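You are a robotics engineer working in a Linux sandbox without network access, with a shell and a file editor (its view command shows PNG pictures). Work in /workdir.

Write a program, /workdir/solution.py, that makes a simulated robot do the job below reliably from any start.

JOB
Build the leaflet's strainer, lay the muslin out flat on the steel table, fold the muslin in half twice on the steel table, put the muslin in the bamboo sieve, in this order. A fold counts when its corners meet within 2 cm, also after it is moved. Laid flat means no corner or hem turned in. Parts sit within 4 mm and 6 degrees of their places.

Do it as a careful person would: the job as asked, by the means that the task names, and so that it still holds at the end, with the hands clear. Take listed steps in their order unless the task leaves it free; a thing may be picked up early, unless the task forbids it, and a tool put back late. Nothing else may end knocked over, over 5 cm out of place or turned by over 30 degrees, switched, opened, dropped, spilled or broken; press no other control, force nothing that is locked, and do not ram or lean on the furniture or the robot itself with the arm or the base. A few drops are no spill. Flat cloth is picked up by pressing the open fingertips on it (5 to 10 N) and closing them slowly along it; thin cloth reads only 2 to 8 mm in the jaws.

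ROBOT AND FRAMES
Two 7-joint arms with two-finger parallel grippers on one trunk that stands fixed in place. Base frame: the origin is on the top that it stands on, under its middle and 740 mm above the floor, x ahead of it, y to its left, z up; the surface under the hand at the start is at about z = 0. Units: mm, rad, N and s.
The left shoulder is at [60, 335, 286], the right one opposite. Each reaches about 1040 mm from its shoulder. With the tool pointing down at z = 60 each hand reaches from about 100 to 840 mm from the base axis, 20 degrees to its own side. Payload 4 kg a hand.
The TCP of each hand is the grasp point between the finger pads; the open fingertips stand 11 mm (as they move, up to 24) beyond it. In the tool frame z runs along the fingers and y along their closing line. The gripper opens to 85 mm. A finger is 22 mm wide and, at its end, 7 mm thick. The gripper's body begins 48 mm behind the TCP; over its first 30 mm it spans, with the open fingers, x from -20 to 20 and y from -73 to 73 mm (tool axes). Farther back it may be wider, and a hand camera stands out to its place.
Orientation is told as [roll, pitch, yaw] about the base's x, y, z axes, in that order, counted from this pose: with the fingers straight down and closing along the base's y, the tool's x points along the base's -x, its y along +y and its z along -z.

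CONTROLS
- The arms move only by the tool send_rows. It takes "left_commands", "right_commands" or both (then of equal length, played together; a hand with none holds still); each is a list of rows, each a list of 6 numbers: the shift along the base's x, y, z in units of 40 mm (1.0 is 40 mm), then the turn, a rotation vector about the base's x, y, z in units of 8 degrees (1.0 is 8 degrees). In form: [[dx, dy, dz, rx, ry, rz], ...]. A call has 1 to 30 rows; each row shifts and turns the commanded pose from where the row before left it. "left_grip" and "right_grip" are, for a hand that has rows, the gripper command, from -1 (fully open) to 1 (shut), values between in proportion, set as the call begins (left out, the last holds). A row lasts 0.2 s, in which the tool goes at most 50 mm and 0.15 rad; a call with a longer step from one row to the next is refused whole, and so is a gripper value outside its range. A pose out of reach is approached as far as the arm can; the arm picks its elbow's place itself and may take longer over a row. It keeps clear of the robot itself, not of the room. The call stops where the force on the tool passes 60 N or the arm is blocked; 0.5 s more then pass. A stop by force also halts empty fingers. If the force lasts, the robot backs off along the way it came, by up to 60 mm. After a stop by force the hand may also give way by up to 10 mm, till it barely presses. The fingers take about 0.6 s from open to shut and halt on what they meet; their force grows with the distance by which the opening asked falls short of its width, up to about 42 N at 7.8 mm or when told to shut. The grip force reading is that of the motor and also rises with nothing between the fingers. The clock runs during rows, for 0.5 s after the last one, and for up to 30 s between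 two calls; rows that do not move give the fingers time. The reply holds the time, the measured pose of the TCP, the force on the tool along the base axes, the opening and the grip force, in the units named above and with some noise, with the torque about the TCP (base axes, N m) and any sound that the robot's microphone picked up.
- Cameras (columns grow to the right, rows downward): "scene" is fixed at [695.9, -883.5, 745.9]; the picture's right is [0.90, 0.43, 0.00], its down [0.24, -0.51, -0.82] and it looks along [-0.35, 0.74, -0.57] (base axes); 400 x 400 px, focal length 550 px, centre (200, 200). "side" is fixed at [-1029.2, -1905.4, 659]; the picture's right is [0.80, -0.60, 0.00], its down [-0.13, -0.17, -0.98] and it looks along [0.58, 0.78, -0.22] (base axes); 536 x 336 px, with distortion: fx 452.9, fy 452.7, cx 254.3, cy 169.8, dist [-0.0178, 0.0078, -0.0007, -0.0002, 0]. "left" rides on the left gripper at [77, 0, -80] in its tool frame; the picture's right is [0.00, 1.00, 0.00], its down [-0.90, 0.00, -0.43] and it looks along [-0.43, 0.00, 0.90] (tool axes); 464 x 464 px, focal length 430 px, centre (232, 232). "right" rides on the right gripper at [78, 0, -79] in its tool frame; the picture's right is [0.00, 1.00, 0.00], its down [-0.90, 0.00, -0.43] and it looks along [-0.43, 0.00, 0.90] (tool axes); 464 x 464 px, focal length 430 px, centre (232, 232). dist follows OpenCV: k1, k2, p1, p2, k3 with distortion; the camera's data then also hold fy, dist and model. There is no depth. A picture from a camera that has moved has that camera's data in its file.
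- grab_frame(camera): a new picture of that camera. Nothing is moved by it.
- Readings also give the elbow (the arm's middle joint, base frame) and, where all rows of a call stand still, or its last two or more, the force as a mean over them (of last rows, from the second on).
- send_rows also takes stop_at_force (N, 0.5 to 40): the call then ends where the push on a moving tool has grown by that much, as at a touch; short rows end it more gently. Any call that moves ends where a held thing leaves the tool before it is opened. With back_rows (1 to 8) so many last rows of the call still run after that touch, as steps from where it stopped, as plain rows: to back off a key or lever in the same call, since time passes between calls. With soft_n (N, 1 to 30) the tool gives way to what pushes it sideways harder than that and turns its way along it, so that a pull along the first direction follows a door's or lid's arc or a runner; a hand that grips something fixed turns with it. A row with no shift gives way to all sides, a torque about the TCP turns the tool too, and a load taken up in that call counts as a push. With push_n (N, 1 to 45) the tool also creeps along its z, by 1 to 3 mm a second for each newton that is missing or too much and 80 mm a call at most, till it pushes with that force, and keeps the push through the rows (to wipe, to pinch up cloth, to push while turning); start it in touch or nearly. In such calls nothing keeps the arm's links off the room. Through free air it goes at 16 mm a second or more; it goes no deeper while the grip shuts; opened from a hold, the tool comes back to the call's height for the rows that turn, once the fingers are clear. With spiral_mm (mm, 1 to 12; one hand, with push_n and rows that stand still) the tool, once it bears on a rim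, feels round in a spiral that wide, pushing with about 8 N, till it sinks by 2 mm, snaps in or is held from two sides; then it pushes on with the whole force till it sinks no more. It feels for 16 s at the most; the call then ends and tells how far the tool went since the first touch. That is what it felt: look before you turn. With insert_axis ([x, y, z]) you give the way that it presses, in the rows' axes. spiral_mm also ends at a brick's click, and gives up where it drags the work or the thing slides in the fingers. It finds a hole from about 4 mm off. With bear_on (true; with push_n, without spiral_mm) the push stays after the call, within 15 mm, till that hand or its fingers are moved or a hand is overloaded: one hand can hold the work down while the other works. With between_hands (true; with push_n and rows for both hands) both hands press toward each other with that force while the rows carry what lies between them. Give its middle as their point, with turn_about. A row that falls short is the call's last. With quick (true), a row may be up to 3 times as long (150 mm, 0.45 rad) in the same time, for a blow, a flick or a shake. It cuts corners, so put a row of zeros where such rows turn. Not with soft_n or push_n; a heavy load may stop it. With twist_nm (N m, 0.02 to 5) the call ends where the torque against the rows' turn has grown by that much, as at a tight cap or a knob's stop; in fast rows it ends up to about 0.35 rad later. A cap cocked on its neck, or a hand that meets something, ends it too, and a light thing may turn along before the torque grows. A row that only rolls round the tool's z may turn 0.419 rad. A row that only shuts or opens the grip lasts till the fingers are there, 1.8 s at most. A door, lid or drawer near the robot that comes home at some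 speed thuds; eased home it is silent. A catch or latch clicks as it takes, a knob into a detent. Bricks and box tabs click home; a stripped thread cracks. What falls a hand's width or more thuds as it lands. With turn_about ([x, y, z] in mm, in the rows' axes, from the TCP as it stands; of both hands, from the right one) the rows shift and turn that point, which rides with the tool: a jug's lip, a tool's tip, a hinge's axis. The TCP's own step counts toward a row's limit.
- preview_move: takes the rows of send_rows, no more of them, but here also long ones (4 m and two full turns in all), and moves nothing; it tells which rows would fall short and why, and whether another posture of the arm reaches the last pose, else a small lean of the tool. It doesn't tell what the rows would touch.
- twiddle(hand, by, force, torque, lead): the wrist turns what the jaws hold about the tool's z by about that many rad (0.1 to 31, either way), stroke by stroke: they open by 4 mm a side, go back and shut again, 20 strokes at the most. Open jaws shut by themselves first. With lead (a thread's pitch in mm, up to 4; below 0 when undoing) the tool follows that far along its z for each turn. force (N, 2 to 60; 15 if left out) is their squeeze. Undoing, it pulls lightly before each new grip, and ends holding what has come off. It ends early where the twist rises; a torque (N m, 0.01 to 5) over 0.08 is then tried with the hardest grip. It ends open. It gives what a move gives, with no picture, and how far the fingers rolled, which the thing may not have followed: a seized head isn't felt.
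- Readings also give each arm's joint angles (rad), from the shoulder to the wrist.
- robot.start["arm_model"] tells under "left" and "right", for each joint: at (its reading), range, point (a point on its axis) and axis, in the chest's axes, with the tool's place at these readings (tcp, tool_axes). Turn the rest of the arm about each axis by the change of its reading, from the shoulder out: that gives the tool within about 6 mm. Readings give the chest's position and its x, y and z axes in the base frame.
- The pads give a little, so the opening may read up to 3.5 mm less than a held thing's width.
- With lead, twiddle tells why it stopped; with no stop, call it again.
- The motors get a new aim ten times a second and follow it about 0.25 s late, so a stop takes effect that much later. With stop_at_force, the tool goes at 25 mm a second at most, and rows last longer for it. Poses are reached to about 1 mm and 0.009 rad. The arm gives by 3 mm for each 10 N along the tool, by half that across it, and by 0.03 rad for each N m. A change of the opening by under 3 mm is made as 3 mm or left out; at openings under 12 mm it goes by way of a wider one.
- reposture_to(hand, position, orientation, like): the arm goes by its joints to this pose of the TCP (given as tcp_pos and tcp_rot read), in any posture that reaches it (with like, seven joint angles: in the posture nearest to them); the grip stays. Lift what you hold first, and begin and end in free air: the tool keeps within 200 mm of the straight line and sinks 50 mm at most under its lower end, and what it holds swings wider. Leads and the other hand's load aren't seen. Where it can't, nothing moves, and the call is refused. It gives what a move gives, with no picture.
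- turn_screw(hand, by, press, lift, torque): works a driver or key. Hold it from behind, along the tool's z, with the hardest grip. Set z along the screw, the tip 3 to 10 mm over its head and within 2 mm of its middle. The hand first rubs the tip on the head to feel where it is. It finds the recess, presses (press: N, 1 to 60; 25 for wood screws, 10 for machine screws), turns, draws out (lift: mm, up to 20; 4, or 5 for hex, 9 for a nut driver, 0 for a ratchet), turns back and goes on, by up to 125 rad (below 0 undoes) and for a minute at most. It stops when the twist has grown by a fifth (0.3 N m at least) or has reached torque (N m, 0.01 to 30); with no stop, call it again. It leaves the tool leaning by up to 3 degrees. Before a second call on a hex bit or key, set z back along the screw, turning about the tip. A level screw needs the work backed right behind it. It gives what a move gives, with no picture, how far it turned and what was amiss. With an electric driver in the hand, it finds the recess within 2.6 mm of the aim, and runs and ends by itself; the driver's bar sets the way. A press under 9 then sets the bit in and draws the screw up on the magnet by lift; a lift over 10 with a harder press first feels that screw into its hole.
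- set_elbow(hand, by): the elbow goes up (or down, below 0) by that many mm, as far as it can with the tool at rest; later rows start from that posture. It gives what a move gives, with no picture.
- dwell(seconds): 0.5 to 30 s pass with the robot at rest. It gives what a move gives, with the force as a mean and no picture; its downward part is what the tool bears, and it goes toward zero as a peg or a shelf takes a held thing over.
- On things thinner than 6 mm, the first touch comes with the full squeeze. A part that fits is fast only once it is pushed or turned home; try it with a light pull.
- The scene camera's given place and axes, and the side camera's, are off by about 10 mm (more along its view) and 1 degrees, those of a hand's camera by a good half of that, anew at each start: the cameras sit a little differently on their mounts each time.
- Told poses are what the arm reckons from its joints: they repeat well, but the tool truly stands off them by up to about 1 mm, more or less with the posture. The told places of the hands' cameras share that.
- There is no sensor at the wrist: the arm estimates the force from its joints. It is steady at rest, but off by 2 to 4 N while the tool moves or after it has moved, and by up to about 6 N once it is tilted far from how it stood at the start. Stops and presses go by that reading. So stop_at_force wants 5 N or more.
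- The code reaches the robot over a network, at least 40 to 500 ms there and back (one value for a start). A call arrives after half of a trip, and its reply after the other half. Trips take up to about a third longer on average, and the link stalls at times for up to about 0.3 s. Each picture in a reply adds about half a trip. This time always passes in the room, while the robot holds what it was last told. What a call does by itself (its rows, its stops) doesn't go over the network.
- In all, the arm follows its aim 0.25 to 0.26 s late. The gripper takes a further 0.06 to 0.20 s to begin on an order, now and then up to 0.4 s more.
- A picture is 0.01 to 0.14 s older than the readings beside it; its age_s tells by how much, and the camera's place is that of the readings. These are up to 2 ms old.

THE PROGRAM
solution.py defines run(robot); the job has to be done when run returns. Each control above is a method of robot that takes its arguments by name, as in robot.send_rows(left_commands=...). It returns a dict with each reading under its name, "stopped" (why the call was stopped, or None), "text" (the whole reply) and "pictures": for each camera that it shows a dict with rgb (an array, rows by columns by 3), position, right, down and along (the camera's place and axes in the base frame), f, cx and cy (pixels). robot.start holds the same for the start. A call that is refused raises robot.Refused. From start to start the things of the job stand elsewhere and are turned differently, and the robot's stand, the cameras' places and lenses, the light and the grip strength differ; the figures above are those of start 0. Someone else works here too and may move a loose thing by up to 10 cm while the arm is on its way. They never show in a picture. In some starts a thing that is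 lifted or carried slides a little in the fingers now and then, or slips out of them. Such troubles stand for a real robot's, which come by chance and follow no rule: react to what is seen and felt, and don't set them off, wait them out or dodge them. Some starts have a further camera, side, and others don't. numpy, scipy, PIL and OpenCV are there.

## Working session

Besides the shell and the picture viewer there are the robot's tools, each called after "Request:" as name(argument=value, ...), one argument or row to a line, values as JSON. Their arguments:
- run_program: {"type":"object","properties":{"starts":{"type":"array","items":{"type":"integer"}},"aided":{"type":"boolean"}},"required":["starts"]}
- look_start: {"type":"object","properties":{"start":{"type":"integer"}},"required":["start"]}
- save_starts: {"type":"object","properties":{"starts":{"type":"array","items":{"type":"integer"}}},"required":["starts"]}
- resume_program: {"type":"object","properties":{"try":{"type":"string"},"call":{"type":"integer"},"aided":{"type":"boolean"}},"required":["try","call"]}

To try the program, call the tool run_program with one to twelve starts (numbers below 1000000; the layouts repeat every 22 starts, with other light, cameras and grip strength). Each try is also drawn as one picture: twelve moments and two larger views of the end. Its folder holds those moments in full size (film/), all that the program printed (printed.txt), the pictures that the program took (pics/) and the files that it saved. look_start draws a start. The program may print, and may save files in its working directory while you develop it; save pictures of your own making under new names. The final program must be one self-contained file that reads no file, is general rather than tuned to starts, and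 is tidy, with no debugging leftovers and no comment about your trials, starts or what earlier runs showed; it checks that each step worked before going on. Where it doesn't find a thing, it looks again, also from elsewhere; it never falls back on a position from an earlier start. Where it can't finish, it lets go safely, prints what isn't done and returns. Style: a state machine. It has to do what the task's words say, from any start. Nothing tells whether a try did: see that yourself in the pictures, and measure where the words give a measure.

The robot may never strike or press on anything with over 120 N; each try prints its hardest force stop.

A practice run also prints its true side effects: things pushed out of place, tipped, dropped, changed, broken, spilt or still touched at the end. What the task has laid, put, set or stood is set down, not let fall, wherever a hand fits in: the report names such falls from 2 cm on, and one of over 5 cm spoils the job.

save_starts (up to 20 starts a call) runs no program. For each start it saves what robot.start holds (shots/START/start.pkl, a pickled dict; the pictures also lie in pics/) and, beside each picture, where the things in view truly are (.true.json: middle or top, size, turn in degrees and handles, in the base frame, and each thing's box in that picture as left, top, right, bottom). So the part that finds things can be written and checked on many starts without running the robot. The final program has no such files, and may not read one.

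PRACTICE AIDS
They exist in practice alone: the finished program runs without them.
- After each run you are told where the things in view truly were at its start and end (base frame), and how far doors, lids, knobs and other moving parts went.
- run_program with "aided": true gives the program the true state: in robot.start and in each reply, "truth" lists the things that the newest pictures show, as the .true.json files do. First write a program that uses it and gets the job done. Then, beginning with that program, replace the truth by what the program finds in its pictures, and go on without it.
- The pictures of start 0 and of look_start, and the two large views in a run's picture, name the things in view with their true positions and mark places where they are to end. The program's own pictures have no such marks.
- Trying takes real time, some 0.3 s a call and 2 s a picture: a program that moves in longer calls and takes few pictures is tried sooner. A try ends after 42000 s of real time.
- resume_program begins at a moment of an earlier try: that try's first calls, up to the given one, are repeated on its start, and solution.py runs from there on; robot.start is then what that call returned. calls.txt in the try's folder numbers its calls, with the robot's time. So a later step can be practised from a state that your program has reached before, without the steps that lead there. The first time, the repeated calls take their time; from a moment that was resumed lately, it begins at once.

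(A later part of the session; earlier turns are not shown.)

```bash
cd /workdir && cat src/65_muslin.py
```

```text
# ---------------------------------------------------------------- the muslin

SIEVE_WALLS = Shape("sieve", tuple(box for wall in ((99, 108), (-108, -99))
                                  for box in ((wall, (-108, 108), (0, 42)), ((-108, 108), wall, (0, 42)))), 90)


class OutOfReach(Setback):
    """The muslin lies where the hands cannot work on it."""


class Muslin:
    """Spreads, folds and carries the muslin with both hands."""

    def __init__(self, arms, room):
        self.arms, self.room = arms, room
        self.lanes = [lanes_in(room, stack) for stack in STACKS]
        self.place, self.outline = min(self.lanes[0])[2], None
        self.folds, self.way = 0, np.zeros(2)    # the way in which an edge was last laid down
        self.lays, self.turned, self.shifts, self.misses = 0, False, 0, 0
        self.flaws = []                       # how rumpled it was before each smoothing since it was last put down
        self.tried_tips, self.doubt = [], 0.0

    # ---- looking

    def glance(self, place):
        """A view from each hand, looking back towards the robot, where the steel mirrors least."""
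        return self.arms.look_from({
            hand: self.arms.viewpoint(hand, at_height(place + [-15, 50 * SIDE[hand]], 0), 560,
                                      [180 + 35 * SIDE[hand]], (20, 28)) for hand in HANDS})

    def look(self):
        """Finds the outline, and looks from elsewhere for as long as that shows more of it."""
        views, place, unseen = [], self.place, np.inf
        for elsewhere in ((330, -60), (330, 260), (200, 60), None):
            views += self.glance(np.clip(place, (230, -90), (420, 170)))
            self.outline, place = find_cloth(views, self.room), elsewhere
            if self.outline is not None:
                if not 12 <= len(self.outline.hidden) < unseen - 8:
                    break
                place, unseen = self.outline.hidden.mean(axis=0), len(self.outline.hidden)
        if self.outline is None:
            raise Setback("the muslin is not in view on the table")
        self.place = self.outline.middle
        note('LOOK', len(views), round(self.outline.area / HEM ** 2, 2), self.outline.sides, self.outline.dents, self.place, true('muslin'))

    def edges(self, poses, corners, ahead, stack):
        """Looks from these poses at the edge between these corners, which should lie so far ahead of the fingertips.

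        Gives how much farther each hand sees it (not a number if it does not), and the cloth's shift along that edge.
        """
        way, hems, shifts = direction(edge_pose(*corners)[YAW]), [], []
        for hand, p in poses.items():
            view, tips = self.arms.look(hand), fingertips(p)
            outward = across(way) * np.sign((tips - corners.mean(axis=0)) @ across(way))
            hems.append(edge_beyond(view, tips + ahead * way, np.sign(ahead) * way, -outward))
            beyond = edge_beyond(view, tips + stack.inset * outward + 20 * way, outward, way)
            shifts += [beyond * outward] * int(np.isfinite(beyond))
        note('hems', hems, [s @ across(way) for s in shifts])
        return hems, np.mean(shifts or [[0, 0]], axis=0)

    @property
    def stack(self):
        return STACKS[self.folds]

    @property
    def cover(self):
        """The area that it covers, as a share of what it should."""
        return self.outline.area / np.prod(self.stack.size)

    @property
    def flaw(self):
        return np.maximum([*self.outline.dents - 8, *shortfall(self.outline, self.stack) - 10], 0).sum()

    def is_in_shape(self):
        """Whether it lacks no more than smoothing."""
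        if self.cover < (0.74 if self.turned and self.lays > 1 else 0.85):
            return False
        return (self.outline.sides < np.tile(self.stack.size, 2) * 1.03 + 9).all()

    def is_neat(self):
        """Whether no corner or hem is turned in. A corner that only curls up looks a little blunt however often it is stroked."""
        allowance = 4 * (len(self.flaws) > 1)
        return (self.cover > 0.92 and self.outline.dents.max() <= 12 + allowance
                and shortfall(self.outline, self.stack).max() <= 16 + allowance)

    def yields_to_smoothing(self):
        least = 3 if self.turned or self.folds else 1
        return len(self.flaws) < least or len(self.flaws) < 5 and self.flaw < self.flaws[-1] - 6

    def lies_in(self, sieve):
        """Whether the sieve's floor is covered with cloth, and its rim is bare."""
        self.arms.park("left")
        view = self.arms.look_at("right", sieve.pose[:3], 370, [270], [0])
        points = Grid((-104, -104), (105, 105), 2.0).points
        out = np.abs(points).max(axis=-1)
        cloth = pale(*view.tint) & view.clear
        floor, rim = (sample(cloth, view.project(to_base(sieve.pose, at_height(points, z)))) for z in (8, 42))
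        note('END', floor[out < 60].mean(), rim[out > 101].mean(), true('muslin'))
        return floor[out < 60].mean() > 0.5 and rim[out > 101].mean() < 0.06

    # ---- handling

    def follow(self, course, step=30, **options):
        self.arms.move({hand: [poses[hand] for poses in course] for hand in course[0]}, step=step, **options)

    def carry(self, course, first, last, step):
        """Follows part of a course. If a hand has lost the cloth, takes it back to where the course began."""
        arms = self.arms
        try:
            self.follow(course[first:last], step)
            if min(map(arms.opening, course[0])) < 0.4:
                raise Slipped("the muslin is not between the fingers")
        except Setback:
            reached = np.argmin([sum(length(p - arms.pose(hand)) for hand, p in poses.items()) for poses in course[:last]])
            back = course[reached:0:-1] + [{hand: p + pose(z=self.stack.skim + 2) for hand, p in course[0].items()}]
            self.follow(back, step, despite_slips=True)
            self.let_go(course[0])
            self.misses, self.flaws = self.misses + 1, []
            raise

    def hover(self, poses, opening):
        self.arms.travel(raised(poses, 85), opening)

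    def pinch(self, poses, gathered=None):
        """Presses the open fingertips on the cloth, gathers it between the hands if asked to, and closes them along it."""
        arms = self.arms
        arms.move({hand: p + pose(z=self.stack.skim + 3.5) for hand, p in poses.items()}, step=20, rest=2)
        arms.shift(poses, (0, 0, 0), rest=7, push_n=9)
        if gathered and length(gathered["left"] - poses["left"]) > 3:
            arms.move({hand: arms.pose(hand) + gathered[hand] - poses[hand] for hand in HANDS}, step=8, push_n=9)
        arms.grip(poses, 0, push_n=9)
        note('pinched', [arms.opening(h) for h in poses])

    def take_edge(self, course, corners):
        """Pinches the edge at which a course begins, after a close look at it, and lifts it a little. Gives the cloth's shift along it."""
        inward = direction(edge_pose(*corners)[YAW])
        self.hover(course[0], self.stack.opening)
        hems, shift = self.edges(course[0], corners, -self.stack.depth, self.stack)
        if np.isnan(hems).any() and not self.misses:
            self.misses += 1
            raise Setback("the muslin's edge is not where it was")
        course[0] = moved(course[0], -inward, np.nan_to_num(hems))
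        rel('b', course[0], inward, corners)
        self.pinch(course[0])
        self.carry(course, 1, 2, 30)
        return shift

    def let_go(self, hands, opening=PINCH_OPENING):
        self.arms.grip(hands, opening)
        self.arms.shift(hands, (0, 0, 70), step=18, rest=0)

    def lay_edge(self, poses, way, corners):
        """Lets go of an edge, and gives it room to open out."""
        self.arms.grip(HANDS, 24)
        self.follow([raised(moved(poses, way, 14), 30)], 15)
        snap(self.arms, 'up', poses, way, corners)
        self.follow([raised(moved(poses, way, 14), 70)], 25)
        self.way, self.misses, self.flaws = way, 0, []

    def shift(self):
        """Draws it over the table, by its leading edge, to a lane that suits the way it lies."""
        yaw = heading(self.outline.box[1] - self.outline.box[0])
        goal = min(lane for lane in self.lanes[self.folds] if abs(wrap(lane[1] - yaw, 90)) <= 8)[2]
        if length(goal - self.place) < 35:
            goal = goal + 55 * direction(270 + 135 * self.shifts)
        self.shifts += 1
        way, rim = unit(goal - self.place), self.outline.points
        point = rim[(unit(rim - self.place) @ way).argmax()] - 30 * way
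        plans = [plan_course(self.room, [{hand: unwound(hand, pose(*point, 0, yaw)) + pose(*by)} for by in ((0, 0), goal - self.place)])
                 for hand in HANDS for yaw in range(0, 360, 60)]
        (hand, press), = min(plans, key=lambda plan: plan[0])[1][0].items()
        note('SHIFT', hand, press, goal, min(p[0] for p in plans))
        self.arms.drag(hand, press + pose(z=self.stack.skim), goal - self.place)
        self.place = goal

    # ---- smoothing

    def plan_stroke(self, corners, end, outward, run):
        best, plan, start = 2.0, None, end - run * outward
        for rank, place in enumerate(holds_for(corners, start, outward)):
            for turn, (stroker, holder), yaw in itertools.product((90, 270, 0, 180), (HANDS, HANDS[::-1]),
                                                                  (heading(start - place), 180, 120, 240)):
                hold, first = unwound(holder, pose(*place, 0, yaw)), unwound(stroker, pose(*start, 0, heading(outward) + turn))
                extra = 0.15 * rank + 0.4 * (turn % 180 == 0)
                if extra < best:
                    stations = [{holder: hold, stroker: first + pose(*ahead * outward)} for ahead in (0, run)]
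                    cost, course = plan_course(self.room, stations, best - extra, give=(45, 25, 35))
                    if course:
                        best, plan = cost + extra - 0.05, (stroker, holder, course)
        return plan

    def stroke(self, corners, end, outward, run):
        """Holds the cloth down with one hand and brushes outward just over it with the other. Tells whether they could reach."""
        arms, plan = self.arms, self.plan_stroke(corners, end, outward, run)
        if plan is None:
            note('UNREACHED', end, outward)
            return False
        stroker, holder, (first, last) = plan
        arms.travel({hand: p + pose(z=60) for hand, p in first.items()}, 0)
        arms.move({hand: p + pose(z=self.stack.skim) for hand, p in first.items()}, step=20)
        arms.shift([holder], (0, 0, 0), rest=3, push_n=20, bear_on=True)
        arms.move({stroker: last[stroker] + pose(z=self.stack.skim)}, step=5, stop_at_force=9)
        note('stroke', arms.readings['stopped'], stroker, first[stroker], arms.pose(stroker) - last[stroker], arms.force(stroker), arms.force(holder))
        arms.shift(HANDS, (0, 0, 60), step=20, grips=dict.fromkeys(HANDS, 14))
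        return True

    def smooth(self):
        """Strokes out what is turned in, by turns along the hems and along the diagonals."""
        note('PASS', len(self.flaws))
        strokes = strokes_for(self.outline, self.stack, len(self.flaws) % 2)
        reached = [self.stroke(self.outline.corners, *stroke) for stroke in strokes]
        if reached and not any(reached):
            raise OutOfReach("a corner of the muslin is out of reach")
        self.flaws.append(self.flaw)

    # ---- laying out

    def plan_laying(self, lifting, start, span, splay, path, folds=0):
        """The easiest way on from the first lines of a lift to laying the muslin in a lane: cost, up, down, and its middle then."""
        leeway = {"free": (YAW, PITCH)} if splay else {"free": (PITCH,), "give": (22, 40, 35)}
        holds = [hold for hold in TWO_HANDED if plan_line(self.room, lifting[:1], 2, [hold], **leeway)[2]]
        best, plan = min(self.lanes[folds])[0] + 3, None
        for extra, angle, middle in sorted((cost + abs(wrap(angle - start[YAW])) / 300, angle, middle)
                                           for cost, angle, middle in self.lanes[folds]):
            if extra + 0.25 > best:
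                break
            up, down = trailing(start, middle, angle, path)
            lines = lifting + [line(p, span, splay) for p in up + down] + [line(down[-1], HEM - 30 if splay else span, splay)]
            cost, _, course = plan_line(self.room, lines, min(2, best - extra), holds, **leeway)
            if course:
                best, plan = cost + extra, (cost + extra, course[:-1 - len(down)], course[-1 - len(down):-1], middle)
        return plan

    def plan_spreading(self, a, b, flipped):
        """Plans lifting the muslin by two tips, and laying it out with the same or the other face up."""
        inset = 16 + 5 * (self.misses % 3)
        tips = [pose(*tip.place - inset * tip.outward, 0, heading(tip.outward)) for tip in ((a, b) if flipped else (b, a))]
        start, splay, way = edge_pose(*tips), 135 if flipped else 45, (tips[0] - tips[1])[:2]
        for tip, side in zip(tips, (1, -1)):
            tip[YAW] = start[YAW] + side * splay + wrap(tip[YAW] - start[YAW] - side * splay)
        span = min(length(way), HEM - 50)
        gathered = [tip - pose(*side * unit(way) * (length(way) - span) / 2) for tip, side in zip(tips, (1, -1))]
        return self.plan_laying([tips, gathered, [tip + pose(z=60) for tip in gathered]], start, span, splay, SPREADING)

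    def spread(self):
        """Lifts the muslin by the two tips likeliest to be the ends of a hem, draws it taut between them and lays it out."""
        arms, outline, flipped = self.arms, self.outline, self.lays % 4 == 0

        def cost(pair):
            tried = sum(length(tip.place - place) < 55 for tip in pair for place in self.tried_tips)
            return hem_cost(outline, *pair) + self.doubt * tried

        for a, b in sorted(itertools.permutations(outline.tips, 2), key=cost)[:10]:
            plan = self.plan_spreading(a, b, flipped) if length(a.place - b.place) > 130 else None
            note('PAIR', cost((a, b)), a.place, a.angle, b.place, b.angle, 'flip', flipped, plan and plan[2][-1])
            if plan:
                break
        else:
            raise OutOfReach("no two tips of the muslin are within reach")
        _, up, down, middle = plan
        self.tried_tips, self.doubt = [a.place, b.place], 0.3 * self.misses
        self.hover(up[0], PINCH_OPENING)
        self.pinch(up[0], up[1])
        self.carry(up[1:], 1, 2, 30)
        self.follow(up[3:], 40, despite_slips=True)
        self.follow([widened(up[-1], HEM - 28)], 3, stop_at_force=7, despite_slips=True)
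        span = length(fingertips(arms.pose("left")) - fingertips(arms.pose("right"))) - 8
        note('stretch', 0, span + 8, [arms.opening(h) for h in HANDS])
        down = [widened(poses, span) for poses in down]
        self.follow(down, despite_slips=True)
        self.let_go(HANDS)
        self.misses, self.flaws = 0, []
        self.place, self.lays, self.turned = middle, self.lays + 1, flipped
        self.tried_tips, self.doubt = [fingertips(p) for p in down[-1].values()], 1.5 if span < HEM - 55 else 0.3
        self.way = unit(np.mean(self.tried_tips, axis=0) - middle)

    def plan_by_edge(self, edge, flipped, path, folds=0):
        start, span, grip = edge_grip(*edge, self.stack, flipped)
        plan = self.plan_laying([grip, line(start + pose(z=60), span - 2)], start, span - 2, 0, path, folds)
        note('PAIR', 0, edge[0], 0, edge[1], 0, 'TURN', flipped, plan and (plan[0], plan[1][0], plan[2][-1]))
        return plan and (plan[0], np.array(edge), *plan[1:])

    def sound_hems(self):
        """The ends of the hems that lie straight and open, the soundest first."""
        outline = self.outline
        if self.is_in_shape():
            return sorted(((outline.corners[k - 1], outline.corners[k], outline.dents[[k - 1, k]].max()) for k in range(4)), key=lambda h: h[2])
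        hems = [(a.place, b.place, hem_cost(outline, a, b)) for a, b in itertools.permutations(outline.tips, 2)]
        note('hemcosts', sorted(round(h[2], 2) for h in hems)[:3])
        return sorted((hem for hem in hems if hem[2] < 0.9 and length(hem[0] - hem[1]) > HEM - 45
                       and all(length(end - tip) > 55 for end in hem[:2] for tip in self.tried_tips)), key=lambda h: h[2])

    def turn_over(self):
        """Lays the muslin out by a hem. If it is in shape already, it is flipped, so that corners tucked under it come to lie on top."""
        flipped = bool(self.is_in_shape() and self.flaws)
        plan = next(filter(None, (self.plan_by_edge(hem[:2], flipped, LAYING) for hem in self.sound_hems())), None)
        if plan is None:
            if not self.is_in_shape():
                return self.spread()
            raise OutOfReach("no hem of the muslin is within reach")
        _, hem, up, down, middle = plan
        self.take_edge(up, hem)
        self.follow(up[2:], 40, despite_slips=True)
        self.follow(down[:-1] + [raised(down[-1], V['z'])], despite_slips=True)
        self.place, self.lays, self.turned = middle, self.lays + 1, flipped or self.turned
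        self.tried_tips = [fingertips(p) for p in down[-1].values()]
        self.lay_edge(down[-1], unit(np.mean(self.tried_tips, axis=0) - middle), np.array(self.tried_tips))

    # ---- folding and stowing

    def fold(self):
        """Lifts the muslin by an edge, lays half of it down flipped, and brings that edge back onto the opposite one.

        The pinched edge thus keeps its face up, and the crease that the fingers leave turns it down, not up.
        """
        edges = [self.outline.corners[[k, (k + 1) % 4]] for k in ((1, 3) if self.folds else range(4))]
        plans = filter(None, (self.plan_by_edge(edge, True, FOLDING, self.folds + 1) for edge in edges))
        plan = min(plans, key=lambda plan: plan[0] - V['hem'] * direction(edge_pose(*plan[1])[YAW]) @ self.way, default=None)
        note('FOLD', self.folds, plan and (plan[0], direction(edge_pose(*plan[1])[YAW]) @ self.way))
        if plan is None:
            raise OutOfReach("the muslin's corners are out of reach")
        _, edge, up, down, middle = plan
        tips = np.array([fingertips(p) for p in down[-1].values()])
        way = unit(tips.mean(axis=0) - middle)
        far = max(tips, tips[::-1], key=lambda tips: direction(edge_pose(*tips)[YAW]) @ way)
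        held = self.take_edge(up, edge) @ across(direction(edge_pose(*edge)[YAW])) * -across(way)
        snap(self.arms, 'j', up[1], direction(edge_pose(*edge)[YAW]), edge)
        self.follow(up[2:], 40, despite_slips=True)
        self.follow(down[:-2], 22, despite_slips=True)
        self.folds, self.place = self.folds + 1, middle
        stack = STACKS[self.folds - 1]
        for k in (-3, -2):
            self.follow([down[k]], 18, despite_slips=True)
            shift = self.edges(down[k], far, 60, stack)[1]
            rel('m', down[k], way, far)
            down[k:] = [moved(poses, shift - held, shift.any()) for poses in down[k:]]
        self.follow(down[-1:], 18, despite_slips=True)
        last = moved(down[-1], way, np.nan_to_num(self.edges(down[-1], far, stack.flap + 12, stack)[0]) + 12)
        self.follow([raised(last, stack.skim - 13 + V['z'])], 10, despite_slips=True)
        self.lay_edge(last, way, far)

    def stow(self, sieve):
        """Takes the folded muslin by its last crease and lays it in the sieve."""
        self.room.things = [Thing(SIEVE_WALLS, sieve.pose) if thing is sieve else thing for thing in self.room.things]
        corners = max((np.roll(self.outline.box, k, axis=0) for k in range(4)),
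                      key=lambda corners: direction(edge_pose(*corners[:2])[YAW]) @ self.way)
        plans = [plan_line(self.room, stowing(corners, sieve.pose, turn), 4, give=(22, 40, 35), free=(PITCH,)) for turn in range(0, 360, 90)]
        cost, _, course = min(plans, key=lambda plan: plan[0])
        note('STOW', cost)
        if course is None:
            raise OutOfReach("the folded muslin is out of reach")
        self.take_edge(course, corners[:2])
        self.carry(course, 2, -4, 25)
        self.follow(course[-4:], 15, despite_slips=True)
        self.let_go(course[0], 26)
```

```bash
cd /workdir && cat src/60_courses.py src/70_job.py
```

```text
# ---------------------------------------------------------------- courses for the muslin

HEM = 315            # the muslin's side

# The fingertips' ways down with hanging cloth: how far beyond the middle of its place, how high, and how far pointing back.
SPREADING = ((-234, 330, 0), (-69, 150, 0), (86, 28, 0), (126, 6, 0))
LAYING = ((-234, 330, 0), (-69, 150, 0), (96, 34, 20), (140, 8, 20))
FOLDING = ((-135, 325, 0), (-60, 275, 0), (60, 195, 0), (115, 115, 0), (45, 86, 0), (-8, 48, -5), (-48, 18, -20))


@dataclass(frozen=True)
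class Stack:
    """How to handle the muslin with so many layers."""
    size: tuple
    opening: float   # of the fingers before a pinch
    depth: float     # how far inside an edge the middle between them comes down
    inset: float     # and how far from that edge's ends
    lean: float      # that lets both fingertips bear
    skim: float      # the height at which a fingertip passes just over it
    flap: float      # how far its edge, once smoothed, lies beyond the place where it was let go


STACKS = (Stack((HEM, HEM), 35, 8.5, 28, 2, 2.5, 15), Stack((HEM, 152), 39, 10.5, 24, 3, 4.5, 15), Stack((152, 152), 41, 9, 20, 4, 8, 25))


def widened(poses, span):
    """The two hands' poses, with their fingertips so far apart."""
    way = fingertips(poses["left"]) - fingertips(poses["right"])
    return {hand: p + pose(*SIDE[hand] * unit(way) * (span - length(way)) / 2) for hand, p in poses.items()}


def moved(poses, way, distances):
    """The hands' poses, each moved so far along this way."""
    return {hand: p + pose(*distance * way) for (hand, p), distance in zip(poses.items(), np.broadcast_to(distances, len(poses)))}


def raised(poses, z):
    return {hand: p + pose(z=z) for hand, p in poses.items()}


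def plan_course(room, stations, limit=np.inf, give=(45, 45, 35), free=(YAW, PITCH, ROLL)):
    """Leans the hands to suit, at each of these poses of their fingertips. Gives the cost and the hands' poses.

    `give` is the yaw, pitch and roll that cost as much as a pose at the limit. At the first pose, only
    the `free` angles change.
    """
    hands = list(stations[0])
    leans, worst, course = np.zeros((len(hands), 6)), 0.0, []
    for station in stations:
        def poses(leans):
            return {hand: holding(station[hand] + lean) for hand, lean in zip(hands, leans)}

        def cost(leans, before=leans):
            return awkwardness(room, poses(leans)) + ((np.vstack([leans, leans - before])[:, 3:] / give) ** 2).sum() / 3

        changes = [way * change.reshape(-1, 6) for j, change in enumerate(np.eye(leans.size)) for way in (6, -6)
                   if j % 6 in ((YAW, PITCH, ROLL) if course else free)]
        least, improving = cost(leans), True
        while improving and least > 0.02:
            improving = False
            for change in changes:
                while (value := cost(leans + change)) < least - 0.003:
                    least, leans, improving = value, leans + change, True
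        course.append(poses(leans))
        on_the_way = zip(*(between(course[-2:][0][hand], course[-1][hand], 4) for hand in hands))
        worst = max(worst, least, *(awkwardness(room, dict(zip(hands, pair))) for pair in on_the_way))
        if worst > limit:
            return np.inf, None
    return worst, course


# Which hand takes the left end of a line of cloth, and how each is turned to it.
TWO_HANDED = list(itertools.product((HANDS, HANDS[::-1]), itertools.product((90, 270), repeat=2)))


def line(middle, span, splay=0.0):
    """The poses of the left and the right end of a line that lies across this pose, each so far turned outward."""
    return [placed(middle, pose(0, side * span / 2, 0, side * splay)) for side in (1, -1)]


def plan_line(room, lines, limit=3.0, holds=TWO_HANDED, **options):
    """The easiest way to hold a line of cloth by its ends and take it through these places: cost, hold and course.

    Each place is given as the poses of the line's left and right end.
    """
    best = np.inf, None, None
    for hold in holds:
        stations = [{} for _ in lines]
        for ends, hand, yaw in zip(zip(*lines), *hold):
            tips = [placed(end, pose(yaw=yaw)) for end in ends]
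            for station, tip in zip(stations, tips):
                station[hand] = tip + unwound(hand, tips[0]) - tips[0]
        cost, course = plan_course(room, stations, min(limit, best[0]), **options)
        if course:
            best = cost, hold, course
    return best


def edge_pose(left, right):
    """The pose midway between two points that has them to its left and its right."""
    return pose(*(left + right)[:2] / 2, 0, heading(left - right) - 90)


def edge_grip(a, b, stack, flipped=True):
    """Where to pinch the edge from a to b: the pose midway between the hands, their span, and their line.

    Cloth that trails behind this pose comes to lie flipped, or else with the same face up.
    """
    middle, span = placed(edge_pose(a, b), pose(stack.depth, yaw=0 if flipped else 180)), length(a - b) - 2 * stack.inset
    return middle, span, line(middle + pose(pitch=-stack.lean if flipped else stack.lean), span)


def stowing(corners, sieve, turn):
    """The way of the folded muslin's first two corners up and into the sieve, with the rest trailing behind them."""
    a, b, c, d = corners
    start, span, grip = edge_grip(a, b, STACKS[2])
    floor = pose(*sieve[:2], sieve[2] + 4, start[YAW] + wrap(sieve[YAW] + turn - start[YAW]))
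    end = STACKS[2].flap - length(a + b - c - d) / 4
    lift = [placed(start, pose(ahead, 0, z)) for ahead, z in ((4, 45), (50, 130), (90, 190))]
    lay = [placed(floor, pose(end + behind, 0, z)) for behind, z in ((140, 215), (140, 140), (65, 88), (20, 42), (0, 8))]
    carry = between(lift[-1], lay[0], 4)[:-1]
    carry[:, 2] = lay[0][2]
    return [grip] + [line(p, span - 3) for p in lift + list(carry) + lay]


def trailing(start, middle, angle, path):
    """The way of a line of cloth up till it hangs free, and its way down this path into a lane."""
    lane = pose(*middle, 0, start[YAW] + wrap(angle - start[YAW]))
    down = [placed(lane, pose(ahead, 0, z, 0, tilt)) for ahead, z, tilt in path]
    up = start + pose(z=down[0][2])
    return [up, *between(up, down[0], 1 + int(abs(lane[YAW] - start[YAW]) / 35))], down


def lanes_in(room, stack):
    """For each direction of laying, the cost and the best place for the muslin's middle."""
    middles, half = Grid((220, -60), (460, 300), 10).points.reshape(-1, 2), np.flip(stack.size) / 2
    rim = half * [p for p in itertools.product(np.linspace(-1, 1, 9), repeat=2) if 1 in np.abs(p)]
    corners = half * box_corners([(-1, 1)] * 2)
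    lanes = []
    for angle in range(0, 360, 15):
        def laid(points):
            return middles[:, None] + points @ axes_of(pose(yaw=angle))[:2, :2].T

        def free(points, z):
            return room.distances(at_height(laid(points), z).reshape(-1, 3)).reshape(len(middles), -1)

        needs = ((free(rim, 10), 55, 45), (free(corners, 10), 70, 45), (free(rim, 160), 110, 55),
                 (free(rim - [90, 0], 10), 25, 65), (room.left_edge - laid(corners)[..., 1], 50, 35),
                 (length(laid(corners) - SHOULDER["left"][:2]), 230, 90))
        costs = sum((np.maximum(margin - distances.min(axis=1), 0) / scale) ** 2 for distances, margin, scale in needs)
        costs += (length(middles - [360, 0]) / 900) ** 2
        cost, (a, b, c, d) = costs.min(), laid(corners)[costs.argmin()]
        if stack is not STACKS[0]:
            next_edges = ((a, c), (d, b)) if stack is STACKS[1] else ((c, d),)
            cost += min(3, *(plan_line(room, [edge_grip(*edge, stack)[2]], free=(PITCH,))[0] for edge in next_edges))
        lanes.append((cost, angle, middles[costs.argmin()]))
    return lanes


def shortfall(outline, stack):
    """By how much each of the outline's sides is too short."""
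    return np.maximum(np.tile(stack.size, 2) - outline.sides, 0)


def strokes_for(outline, stack, diagonal):
    """Strokes (end, direction, length) out to each corner that is turned in or too near its neighbour."""
    corners, missing = outline.corners, shortfall(outline, stack)
    for k, dent in enumerate(outline.dents):
        hems = unit(corners[k] - corners[[(k + 1) % 4, k - 1]])
        if diagonal and dent > 12:
            yield corners[k] + 8 * hems.sum(axis=0), unit(hems.sum(axis=0)), min(2 * dent + 50, 150)
        for hem, other, short in zip(hems, hems[::-1], missing[[k, k - 1]]):
            if short > 16 or dent > 12 and not diagonal:
                yield corners[k] - max(14, dent) * other + (15 + short) * hem, hem, min(2 * (dent + short) + 55, 150)


def holds_for(corners, start, outward):
    """The best places for holding the cloth with these corners down against a stroke from this start."""
    places = (start - back * outward + side * aside * across(outward)
              for aside in (0, 40, 70, 100) for back in (140, 180, 110, 85, 60, 35) for side in (1, -1)[:1 + bool(aside)]
              if np.hypot(back, aside) > 80)
    return [place for place in places if cv2.pointPolygonTest(np.float32(corners), place.tolist(), True) > 20][:5]


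def hem_cost(outline, a, b):
    """Low where the outline between two tips looks like a whole hem between two corners."""
    span = length(b.place - a.place)
    bulge = (outline.stretch(a, b) - a.place) @ -across(unit(b.place - a.place))
    return (max(HEM - 10 - span, 4 * (span - HEM - 5), 0) / 100 + bulge.max() / 30 - bulge.min() / 100
            + sum(max(tip.angle - 92, (tip.angle - 92) / 6) for tip in (a, b)) / 40)


# ---------------------------------------------------------------- the state machine

State = Enum("State", "SURVEY INSPECT ADD_BATTEN ADD_SIEVE ASSESS SPREAD SMOOTH TURN_OVER SHIFT FOLD STOW VERIFY DONE")


class Job:
    """Each state's action gives the next state. A setback leads to the state's fallback, which looks again."""

    def __init__(self, robot):
        self.robot, self.room = robot, Room()
        self.arms = Arms(robot, self.room)
        self.strainer = Strainer(self.arms, self.room)
        self.muslin = None
        self.built = self.laid_flat = self.stowed = False
        # For each state: its action, its fallback, and how often it may be entered.
        self.states = {
            State.SURVEY: (self.survey, State.SURVEY, 3),
            State.INSPECT: (self.inspect, State.INSPECT, 36),
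            State.ADD_BATTEN: (self.add_batten, State.INSPECT, 16),
            State.ADD_SIEVE: (self.add_sieve, State.INSPECT, 8),
            State.ASSESS: (self.assess, State.ASSESS, 90),
            State.SPREAD: (self.spread, State.ASSESS, 25),
            State.SMOOTH: (self.smooth, State.ASSESS, 30),
            State.TURN_OVER: (self.turn_over, State.ASSESS, 10),
            State.SHIFT: (self.shift, State.ASSESS, 10),
            State.FOLD: (self.fold, State.ASSESS, 14),
            State.STOW: (self.stow, State.ASSESS, 8),
            State.VERIFY: (self.verify, State.ASSESS, 8)}

    def run(self):
        state, entries = State.SURVEY, Counter()
        while state is not State.DONE:
            action, fallback, limit = self.states[state]
            entries[state] += 1
            if entries[state] > limit:
                break
            note('STATE', state.name)
            try:
                state = action()
            except OutOfReach as setback:
                note('SETBACK', setback)
                print(f"{state.name}: {setback}")
                state = State.SHIFT
            except (Setback, self.robot.Refused) as setback:
                note('SETBACK', setback)
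                print(f"{state.name}: {setback}")
                state = fallback
                with suppress(Setback, self.robot.Refused):
                    self.arms.settle()
        with suppress(Setback, self.robot.Refused):
            self.arms.settle()
            self.arms.park(*HANDS)
        print("Done." if state is State.DONE else "Not done: " + ", ".join(self.steps_left()) + ".")

    def steps_left(self):
        steps = {"building the strainer": self.built, "laying the muslin out flat": self.laid_flat,
                 "folding the muslin twice": self.laid_flat and self.muslin.folds == 2, "putting the muslin in the sieve": False}
        return [step for step, done in steps.items() if not done]

    def survey(self):
        self.strainer.survey()
        return State.INSPECT

    def inspect(self):
        strainer = self.strainer
        strainer.inspect_pan()
        note('pan', strainer.pan.pose, [(p.pose, round(p.match, 2)) for k in SEATS for p in strainer.parts[k]], true('pan'), true('sieve'))
        self.built = not strainer.free_seats(SIEVE)
        if not self.built:
            return State.ADD_BATTEN if strainer.free_seats(BATTEN) and not strainer.parts[SIEVE] else State.ADD_SIEVE
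        self.muslin = self.muslin or Muslin(self.arms, self.room)
        keep(self)
        return State.VERIFY if self.stowed else State.ASSESS

    def add_batten(self):
        self.strainer.add(BATTEN)
        return State.INSPECT

    def add_sieve(self):
        self.strainer.add(SIEVE)
        return State.INSPECT

    def assess(self):
        """Looks at the muslin and chooses what it needs. After a fold that has gone wrong it is spread out anew."""
        muslin = self.muslin
        muslin.look()
        if muslin.is_in_shape():
            if muslin.is_neat() or muslin.folds:
                self.laid_flat = True
                note('FLAT', muslin.folds)
                return State.STOW if muslin.folds == 2 else State.FOLD
            if muslin.yields_to_smoothing():
                return State.SMOOTH
            if not muslin.folds and muslin.cover > 0.89:
                return State.TURN_OVER
        if muslin.folds and V.get('on'):
            return State.STOW if muslin.folds == 2 else State.FOLD
        muslin.folds = 0
        return State.TURN_OVER if muslin.cover > 0.5 and muslin.sound_hems() else State.SPREAD

    def spread(self):
        self.muslin.spread()
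        return State.ASSESS

    def smooth(self):
        self.muslin.smooth()
        return State.ASSESS

    def turn_over(self):
        self.muslin.turn_over()
        return State.ASSESS

    def shift(self):
        self.muslin.shift()
        return State.ASSESS

    def fold(self):
        self.muslin.fold()
        return State.ASSESS

    def stow(self):
        self.strainer.inspect_pan()
        if not self.strainer.free_seats(SIEVE):
            self.muslin.stow(self.strainer.parts[SIEVE][0])
            self.stowed = True
        return State.VERIFY if V.get('on') else State.INSPECT

    def verify(self):
        self.stowed = self.muslin.lies_in(self.strainer.parts[SIEVE][0])
        if not self.stowed and not V.get('on'):
            raise Setback("the muslin does not lie wholly in the sieve")
        return State.DONE


def run(robot):
    Job(robot).run()
```

```bash
cd /workdir && cat src/40_motion.py src/10_geometry.py
```

```text
# ---------------------------------------------------------------- room and reach

SHOULDER = {hand: np.array([60.0, 335.0 * SIDE[hand], 286.0]) for hand in HANDS}
UPPER_ARM, FOREARM, HAND_LENGTH = 421, 314, 310
WIDE_OPEN, PINCH_OPENING = 85, 36
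FINGERTIPS = 24   # how far the shut fingertips stand beyond the grasp point
PARKED = {"left": pose(400, 420, 320, 150), "right": pose(400, -440, 320, 210)}


def holding(tip):
    """The hand's pose in which its fingertips have this pose, with their lowest edge at its height."""
    edge = np.abs(axes_of(tip)[2, :2]) @ [11, 8]
    return pose(*to_base(tip, [0, 0, FINGERTIPS]) + [0, 0, edge], *tip[3:])


def fingertips(p):
    return to_base(p, [0, 0, -FINGERTIPS])[:2]


def hand_balls(p, opening):
    """Balls (x, y, z, radius) that fill a hand, its camera and its wrist."""
    finger = opening / 2
    balls = [(-78, 0, 100, 20), (45, 0, 105, 24), (0, 0, 125, 40), (0, 0, 175, 38), (0, 0, 225, 38),
             (0, 0, 275, 48), (0, 0, 310, 55)]
    for side in (-1, 1):
        balls += [(-55, 28 * side, 155, 26), (0, 48 * side, 72, 22), (0, (finger + 18) * side, 32, 17),
                  (0, (finger + 2) * side, -6, 10)]
    balls = np.array(balls, float)
    return np.column_stack([to_base(p, balls[:, :3]), balls[:, 3]])


def gap(balls, others):
    return (length(balls[:, None, :3] - others[:, :3]) - balls[:, None, 3] - others[:, 3]).min()


def wrist_of(hand, p):
    """Where the wrist is, from the shoulder."""
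    return to_base(p, [0, 0, HAND_LENGTH]) - SHOULDER[hand]


def unwound(hand, p):
    """The pose with its yaw counted within the one turn that the wrist can make."""
    bearing = heading(wrist_of(hand, p))
    return pose(*p[:3], bearing + (p[3] - bearing) % 360, *p[4:])


def forearm_to(wrist):
    """The forearm's direction, with the elbow up."""
    reach = length(wrist)
    bend = np.clip((FOREARM ** 2 + reach ** 2 - UPPER_ARM ** 2) / (2 * FOREARM * reach), -1, 1)
    slope = np.arcsin(wrist[2] / reach) - np.arccos(bend)
    return np.append(unit(wrist[:2]) * np.cos(slope), np.sin(slope))


def arm_balls(hand, p, opening):
    """Balls that fill an arm and its hand."""
    wrist = wrist_of(hand, p)
    elbow = wrist - FOREARM * forearm_to(wrist)
    points = np.vstack([between(wrist, elbow, 4), between(elbow, 0.5 * elbow, 2)])
    return np.vstack([hand_balls(p, opening), np.column_stack([points + SHOULDER[hand], np.full(len(points), 55)])])


def strain(hand, p):
    """0 where the arm takes this pose with ease, 1 or more at its limits."""
    wrist = wrist_of(hand, p)
    reach, out = length(wrist), length(wrist[:2])
    kink = np.degrees(np.arccos(np.clip(-forearm_to(wrist) @ axes_of(p)[:, 2], -1, 1)))
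    twist = abs(p[3] - heading(wrist) - 180)
    return max(0.0, (300 - reach) / 45, (reach - 680) / 42, (270 - out) / 110, (kink - 95) / 20,
               (twist - 140) / 30, (abs(heading(wrist)) - 80) / 30)


class Room:
    """What the hands have to keep clear of."""

    POSTS = ((0, 0, 62, 120), (0, 0, 35, 800), (60, 330, 50, 340), (60, -330, 50, 340))  # x, y, radius, height

    def __init__(self):
        self.wall, self.right_edge, self.left_edge = np.inf, -np.inf, np.inf
        self.things = []

    def distances(self, points, ignore=()):
        """From each point to the nearest obstacle other than the table top."""
        nearest = self.wall - points[:, 0]
        for x, y, radius, height in self.POSTS:
            nearest = np.minimum(nearest, np.maximum(length(points[:, :2] - [x, y]) - radius, points[:, 2] - height))
        for thing in self.things:
            if thing not in ignore:
                local = to_local(thing.pose, points)
                for low, high in np.transpose(thing.shape.boxes, (0, 2, 1)):
                    beyond = np.maximum(low - local, local - high)
                    nearest = np.minimum(nearest, length(np.maximum(beyond, 0)) + np.minimum(beyond.max(axis=1), 0))
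        return nearest

    def solids(self):
        """The corners of everything that may block a view."""
        ring = direction(np.arange(0, 360, 30)).T
        posts = [np.vstack([at_height([x, y] + radius * ring, z) for z in (0, min(height, 340))])
                 for x, y, radius, height in self.POSTS]
        return posts + [thing.solids(4)[0] if thing.shape is LEAFLET else np.vstack(thing.solids(4)) for thing in self.things]

    def clearance(self, balls, ignore=()):
        return (self.distances(balls[:, :3], ignore) - balls[:, 3]).min()


def awkwardness(room, poses, ignore=()):
    """Near 0 where the hands take these poses with ease and in the clear, over 1 at the limit."""
    cost, bodies = 0.0, []
    for hand, p in poses.items():
        balls = arm_balls(hand, p, PINCH_OPENING)
        radii = balls[:, 3]
        free = np.minimum(room.distances(balls[:, :3], ignore), np.where(radii > 10, balls[:, 2], np.inf)) - radii
        cost += strain(hand, p) ** 4 + 7 * max(0, 1 - (free / np.clip(1.3 * radii - 5, 12, 32)).min()) ** 2
        bodies.append(balls)
    if len(poses) > 1:
        crossed = (poses["right"] - poses["left"])[1]
        cost += (max(0, 35 - gap(*bodies)) / 18) ** 2 + (max(0, crossed) / 200) ** 2
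    return cost


def find_way(start, goal, clear, moving):
    """Waypoints for a pair of hands: straight, else over the top, else where branches from both ends meet."""
    if clear(start, goal):
        return [goal]
    trees = [[start]], [[goal]]
    for rise in (0, 70, 150):
        up, over = start.copy(), goal.copy()
        up[:, 2] = over[:, 2] = np.maximum(start, goal)[:, 2] + rise * moving[:, 0]
        if clear(start, up) and clear(goal, over):
            if clear(up, over):
                return [up, over, goal]
            trees[0].append([start, up])
            trees[1].append([goal, over])
    chance = np.random.default_rng(0)
    for k in range(2500):
        near, far = trees[k % 2], trees[1 - k % 2]
        branch = near[int(len(near) * chance.random() ** 2)]
        stride = chance.normal(size=(2, 6)) * pose(70, 70, 60, 25) * chance.random()
        node = branch[-1] + chance.random((2, 6)) ** 3 * (far[0][0] - branch[-1]) + moving * stride
        if clear(branch[-1], node):
            near.append(branch + [node])
            other = min(far, key=lambda other: length(other[-1] - node).sum() * (1 + chance.random()))
            if clear(node, other[-1]):
                way, kept = (near[-1] + other[::-1])[::1 - 2 * (k % 2)], [0]
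                while kept[-1] < len(way) - 1:
                    reached = (j for j in range(len(way) - 1, kept[-1] + 1, -1) if clear(way[kept[-1]], way[j]))
                    kept.append(next(reached, kept[-1] + 1))
                return [way[j] for j in kept[1:]]
    return None


def eye_pose(target, distance, yaw, tilt=0.0):
    """The hand's pose in which its camera looks at the target, so far tilted from straight down."""
    p = pose(yaw=yaw, pitch=25.5 - tilt)
    p[:3] = to_base(pose(*target, yaw, -tilt), [0, 0, distance]) - axes_of(p) @ [-77, 0, 80]
    return p


# ---------------------------------------------------------------- the arms

class Slipped(Setback):
    """What a hand held has left it."""


class Arms:
    def __init__(self, robot, room):
        self.robot, self.room = robot, room
        self.readings = robot.start
        self.mounts = {hand: pose() for hand in HANDS}
        self.casts = {}
        self.last_yaw = {hand: 180.0 for hand in HANDS}

    def pose(self, hand):
        roll, pitch, yaw = np.degrees(self.readings[hand + "_tcp_rot"])
        yaw = self.last_yaw[hand] + wrap(yaw - self.last_yaw[hand])
        return pose(*self.readings[hand + "_tcp_pos"], yaw, pitch, roll)

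    def opening(self, hand):
        return self.readings[hand + "_gripper_width"]

    def force(self, hand):
        return np.array(self.readings[hand + "_contact_force"], float)

    def balls(self, hand):
        return hand_balls(self.pose(hand), self.opening(hand))

    def play(self, paths, grips=None, despite_slips=False, **options):
        """Takes the hands through their poses, one a row. Tells whether a touch ended it early."""
        options.update({hand + "_grip": 1 - 2 * opening / WIDE_OPEN for hand, opening in (grips or {}).items()})
        done, aims = 0, {hand: self.pose(hand) for hand in paths}
        while done < max(map(len, paths.values())):
            commands = {}
            for hand, path in paths.items():
                poses = np.vstack([aims[hand], path[done:done + 30]])
                turns = Rotation.from_matrix([axes_of(b) @ axes_of(a).T for a, b in zip(poses, poses[1:])])
                rows = np.hstack([np.diff(poses[:, :3], axis=0) / 40, turns.as_rotvec(degrees=True) / 8])
                commands[hand + "_commands"], aims[hand] = rows.tolist(), poses[-1]
            self.readings = self.robot.send_rows(**commands, **options)
            stopped = self.readings["stopped"]
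            row = re.search(r"stopped in row (\d+)", self.readings["text"])
            done += int(row[1]) if row else 30
            self.last_yaw.update({hand: path[:done][-1][YAW] for hand, path in paths.items()})
            if stopped and "left the tool" in stopped:
                if not despite_slips:
                    raise Slipped(stopped)
                aims = {hand: self.pose(hand) for hand in paths}
            elif stopped:
                if not options.keys() & {"stop_at_force", "spiral_mm"}:
                    raise Setback(stopped)
                return True
        return False

    def move(self, routes, step=45.0, grips=None, rest=1, **options):
        """Moves each hand in straight lines through its pose or poses, `step` mm a row."""
        routes = {hand: np.vstack([self.pose(hand), route]) for hand, route in routes.items()}
        paths = {hand: [] for hand in routes}
        for k in range(1, max(map(len, routes.values()))):
            legs = {hand: route[[min(k - 1, len(route) - 1), min(k, len(route) - 1)]] for hand, route in routes.items()}
            count = max(max(length((b - a)[:3]) / step, length((b - a)[3:]) / 7.5) for a, b in legs.values())
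            for hand, (a, b) in legs.items():
                paths[hand].extend(between(a, b, int(count) + 1))
        return self.play({hand: path + path[-1:] * rest for hand, path in paths.items()}, grips, **options)

    def shift(self, hands, by, **options):
        return self.move({hand: self.pose(hand) + pose(*by) for hand in hands}, **options)

    def grip(self, hands, opening, **options):
        self.shift(hands, (0, 0, 0), grips={hand: opening for hand in hands}, **{"rest": 0, **options})

    def route(self, goals, opening=None, load=None, ignore=()):
        """For each of these hands, the poses by which it gets to its goal in the clear, with the balls of its load."""
        start = np.array([self.pose(hand) for hand in HANDS])
        goal = np.array([goals.get(hand, p) for hand, p in zip(HANDS, start)])

        def trouble(pair):
            bodies, values = [], []
            for hand, p in zip(HANDS, pair):
                balls = arm_balls(hand, p, opening if hand in goals and opening else self.opening(hand))
                if hand in goals and load is not None:
                    balls = np.vstack([balls, np.column_stack([to_base(p, load[:, :3]), load[:, 3]])])
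                if hand in goals:
                    values += [15 - self.room.clearance(balls, ignore), 70 - (balls[:, 2] - balls[:, 3]).min(),
                               30 * (strain(hand, p) - 0.9)]
                bodies.append(balls)
            return np.array(values + [20 - gap(*bodies)])

        ends = [(end, np.maximum(trouble(end), 0) + 2) for end in (start, goal)]

        def limits(pair):
            """Only near its ends may the way be as tight as they are."""
            return np.max([tight if length((pair - end)[:, :3]).max() < 90 else np.minimum(tight, 10) for end, tight in ends], axis=0)

        def clear(a, b):
            pairs = between(a, b, int(length(b - a).max() / 20) + 1)
            return all((trouble(pair) < limits(pair)).all() for pair in itertools.chain(pairs[::-5], pairs))

        way = find_way(start, goal, clear, np.array([[hand in goals] for hand in HANDS]))
        if way is None:
            raise Setback("there is no clear way for the hands")
        return {hand: [pair[HANDS.index(hand)] for pair in way] for hand in goals}

    def travel(self, goals, opening=None):
        """Takes empty hands through free air, and straightens an arm whose elbow has drifted on the way."""
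        grips = None if opening is None else {hand: opening for hand in goals}
        self.move(self.route(goals, opening), grips=grips, rest=2)
        for hand, goal in goals.items():
            awry = abs(self.readings[hand + "_joint angles"][2]) > 0.9 or length(self.pose(hand) - goal) > 8
            balls = self.balls(hand)
            if awry and goal[2] > 200 and min(self.room.clearance(balls), gap(balls, self.balls(OTHER[hand]))) > 90:
                with suppress(self.robot.Refused):
                    self.reposture(hand, goal)
        self.check_arrival(goals)

    def check_arrival(self, goals):
        for hand, goal in goals.items():
            if length(self.pose(hand) - goal) > 8:
                raise Setback(f"the {hand} hand fell short of its place")

    def reposture(self, hand, p):
        """Goes to a pose in free air, with the elbow up and the wrist unwound."""
        bearing = heading(wrist_of(hand, p))
        like = [-SIDE[hand] * np.radians(bearing), 0.2, 0, 1.6, 0, 1.3, -SIDE[hand] * np.radians(p[3] - bearing - 180)]
        self.readings = self.robot.reposture_to(hand=hand, position=p[:3].tolist(), like=[float(v) for v in like],
                                                orientation=np.radians(wrap(p[:2:-1])).tolist())
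        self.last_yaw[hand] = p[3]

    def park(self, *hands):
        away = {hand: PARKED[hand] for hand in hands if length(self.pose(hand) - PARKED[hand]) > 8}
        if away:
            self.travel(away)

    def drag(self, hand, p, by):
        """Presses the shut fingertips on what lies under them in this pose, and slides it over the table."""
        self.park(OTHER[hand])
        self.travel({hand: p + pose(z=70)}, 0)
        self.move({hand: p + pose(z=4)}, step=10, stop_at_force=9)
        self.shift([hand], (0, 0, 0), rest=4, push_n=7)
        self.shift([hand], (*by, 0), step=10, push_n=7)
        self.shift([hand], (0, 0, 70), step=25)

    def settle(self):
        """Sets down whatever the hands hold, and lifts them clear."""
        holders = [hand for hand in HANDS if 0.4 < self.opening(hand) < 22]
        if holders:
            self.shift(holders, (0, 0, 28 - min(self.pose(hand)[2] for hand in holders)), step=10,
                       stop_at_force=9, despite_slips=True)
            self.grip(holders, PINCH_OPENING, rest=1)
        low = [hand for hand in HANDS if self.pose(hand)[2] < 200]
        if low:
            self.shift(low, (0, 0, 70), step=25)

    def viewpoint(self, hand, target, distance, yaws=range(0, 360, 30), tilts=(0, 12, 25)):
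        """The easiest pose for looking at the target, from nearer if need be. The first of the tilts is preferred."""
        def cost(p):
            balls = hand_balls(p, WIDE_OPEN)
            tight = max(0, 30 - self.room.clearance(balls), 50 - gap(balls, self.balls(OTHER[hand])))
            return (3 * strain(hand, p) ** 2 + tight / 10 + abs(p[3] - self.pose(hand)[3]) / 400
                    + abs(p[4] - poses[0][4]) / 60)

        for nearer in range(0, 121, 30):
            poses = [unwound(hand, eye_pose(target, distance - nearer, yaw, tilt)) for tilt in tilts for yaw in yaws]
            best = min(poses, key=cost)
            if strain(hand, best) < 0.85:
                break
        return best

    def look(self, hand):
        picture = self.robot.grab_frame(camera=hand)["pictures"][hand]
        view = View(picture, hand, self.mounts[hand], self.casts.get(hand))
        for box in finger_boxes(self.opening(hand)):
            view.hide(to_base(self.pose(hand), box_corners(box)))
        for *centre, radius in self.balls(OTHER[hand]):
            view.hide(centre + box_corners([(-radius, radius)] * 3) @ view.told_axes.T)
        return view

    def look_from(self, viewpoints):
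        self.travel(viewpoints, WIDE_OPEN)
        return [self.look(hand) for hand in viewpoints]

    def look_at(self, hand, *where, **how):
        return self.look_from({hand: self.viewpoint(hand, *where, **how)})[0]
"""Builds the strainer, spreads the muslin, folds it twice and lays it in the sieve.

Lengths are in mm and angles in degrees, in the base frame. A pose is an array
[x, y, z, yaw, pitch, roll]; for a thing, x, y, z is the middle of its underside.
"""
import copy
import itertools
import re
from collections import Counter
from contextlib import suppress
from dataclasses import dataclass, field
from enum import Enum
from functools import cached_property
from typing import Callable

import cv2
import numpy as np
from scipy.ndimage import gaussian_filter1d
from scipy.optimize import least_squares
from scipy.signal import find_peaks
from scipy.spatial.transform import Rotation

HANDS = ("left", "right")
OTHER = {"left": "right", "right": "left"}
SIDE = {"left": 1, "right": -1}
YAW, PITCH, ROLL = 3, 4, 5


class Setback(Exception):
    """A step did not work, but may be tried again."""


# ---------------------------------------------------------------- geometry

def pose(x=0.0, y=0.0, z=0.0, yaw=0.0, pitch=0.0, roll=0.0):
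    return np.array([x, y, z, yaw, pitch, roll], float)


def axes_of(p):
    """The rotation matrix of a pose."""
    (cy, cp, cr), (sy, sp, sr) = np.cos(np.radians(p[3:])), np.sin(np.radians(p[3:]))
    return np.array([[cy * cp, cy * sp * sr - sy * cr, cy * sp * cr + sy * sr],
                     [sy * cp, sy * sp * sr + cy * cr, sy * sp * cr - cy * sr],
                     [-sp, cp * sr, cp * cr]])


def to_base(p, points):
    return np.asarray(points, float) @ axes_of(p).T + p[:3]


def to_local(p, points):
    return (np.asarray(points, float) - p[:3]) @ axes_of(p)


def pose_from(place, axes, yaw_near):
    roll, pitch, yaw = Rotation.from_matrix(axes).as_euler("xyz", degrees=True)
    return pose(*place, yaw_near + wrap(yaw - yaw_near), pitch, roll)


def placed(frame, local):
    """A pose that is given in this frame, in the base frame."""
    return pose_from(to_base(frame, local[:3]), axes_of(frame) @ axes_of(local), frame[3] + local[3])


def seen_from(frame, p):
    """A pose that is given in the base frame, in this frame."""
    return pose_from(to_local(frame, p[:3]), axes_of(frame).T @ axes_of(p), p[3] - frame[3])


def wrap(angle, period=360.0):
    return (angle + period / 2) % period - period / 2


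def length(v):
    return np.linalg.norm(v, axis=-1)


def unit(v):
    v = np.asarray(v, float)
    return v / (length(v)[..., None] + 1e-9)


def heading(v):
    return np.degrees(np.arctan2(v[1], v[0]))


def direction(angle):
    return np.array([np.cos(np.radians(angle)), np.sin(np.radians(angle))])


def across(v):
    """A vector of the plane, turned a quarter to the left."""
    return np.stack([-v[..., 1], v[..., 0]], axis=-1)


def at_height(points, z):
    points = np.asarray(points, float)[..., :2]
    return np.concatenate([points, np.broadcast_to(z, points.shape[:-1])[..., None]], axis=-1)


def box_corners(box):
    return np.array(list(itertools.product(*box)), float)


def between(a, b, count):
    """So many evenly spaced poses after a, up to b."""
    return a + np.multiply.outer(np.arange(1, count + 1) / count, b - a)
```

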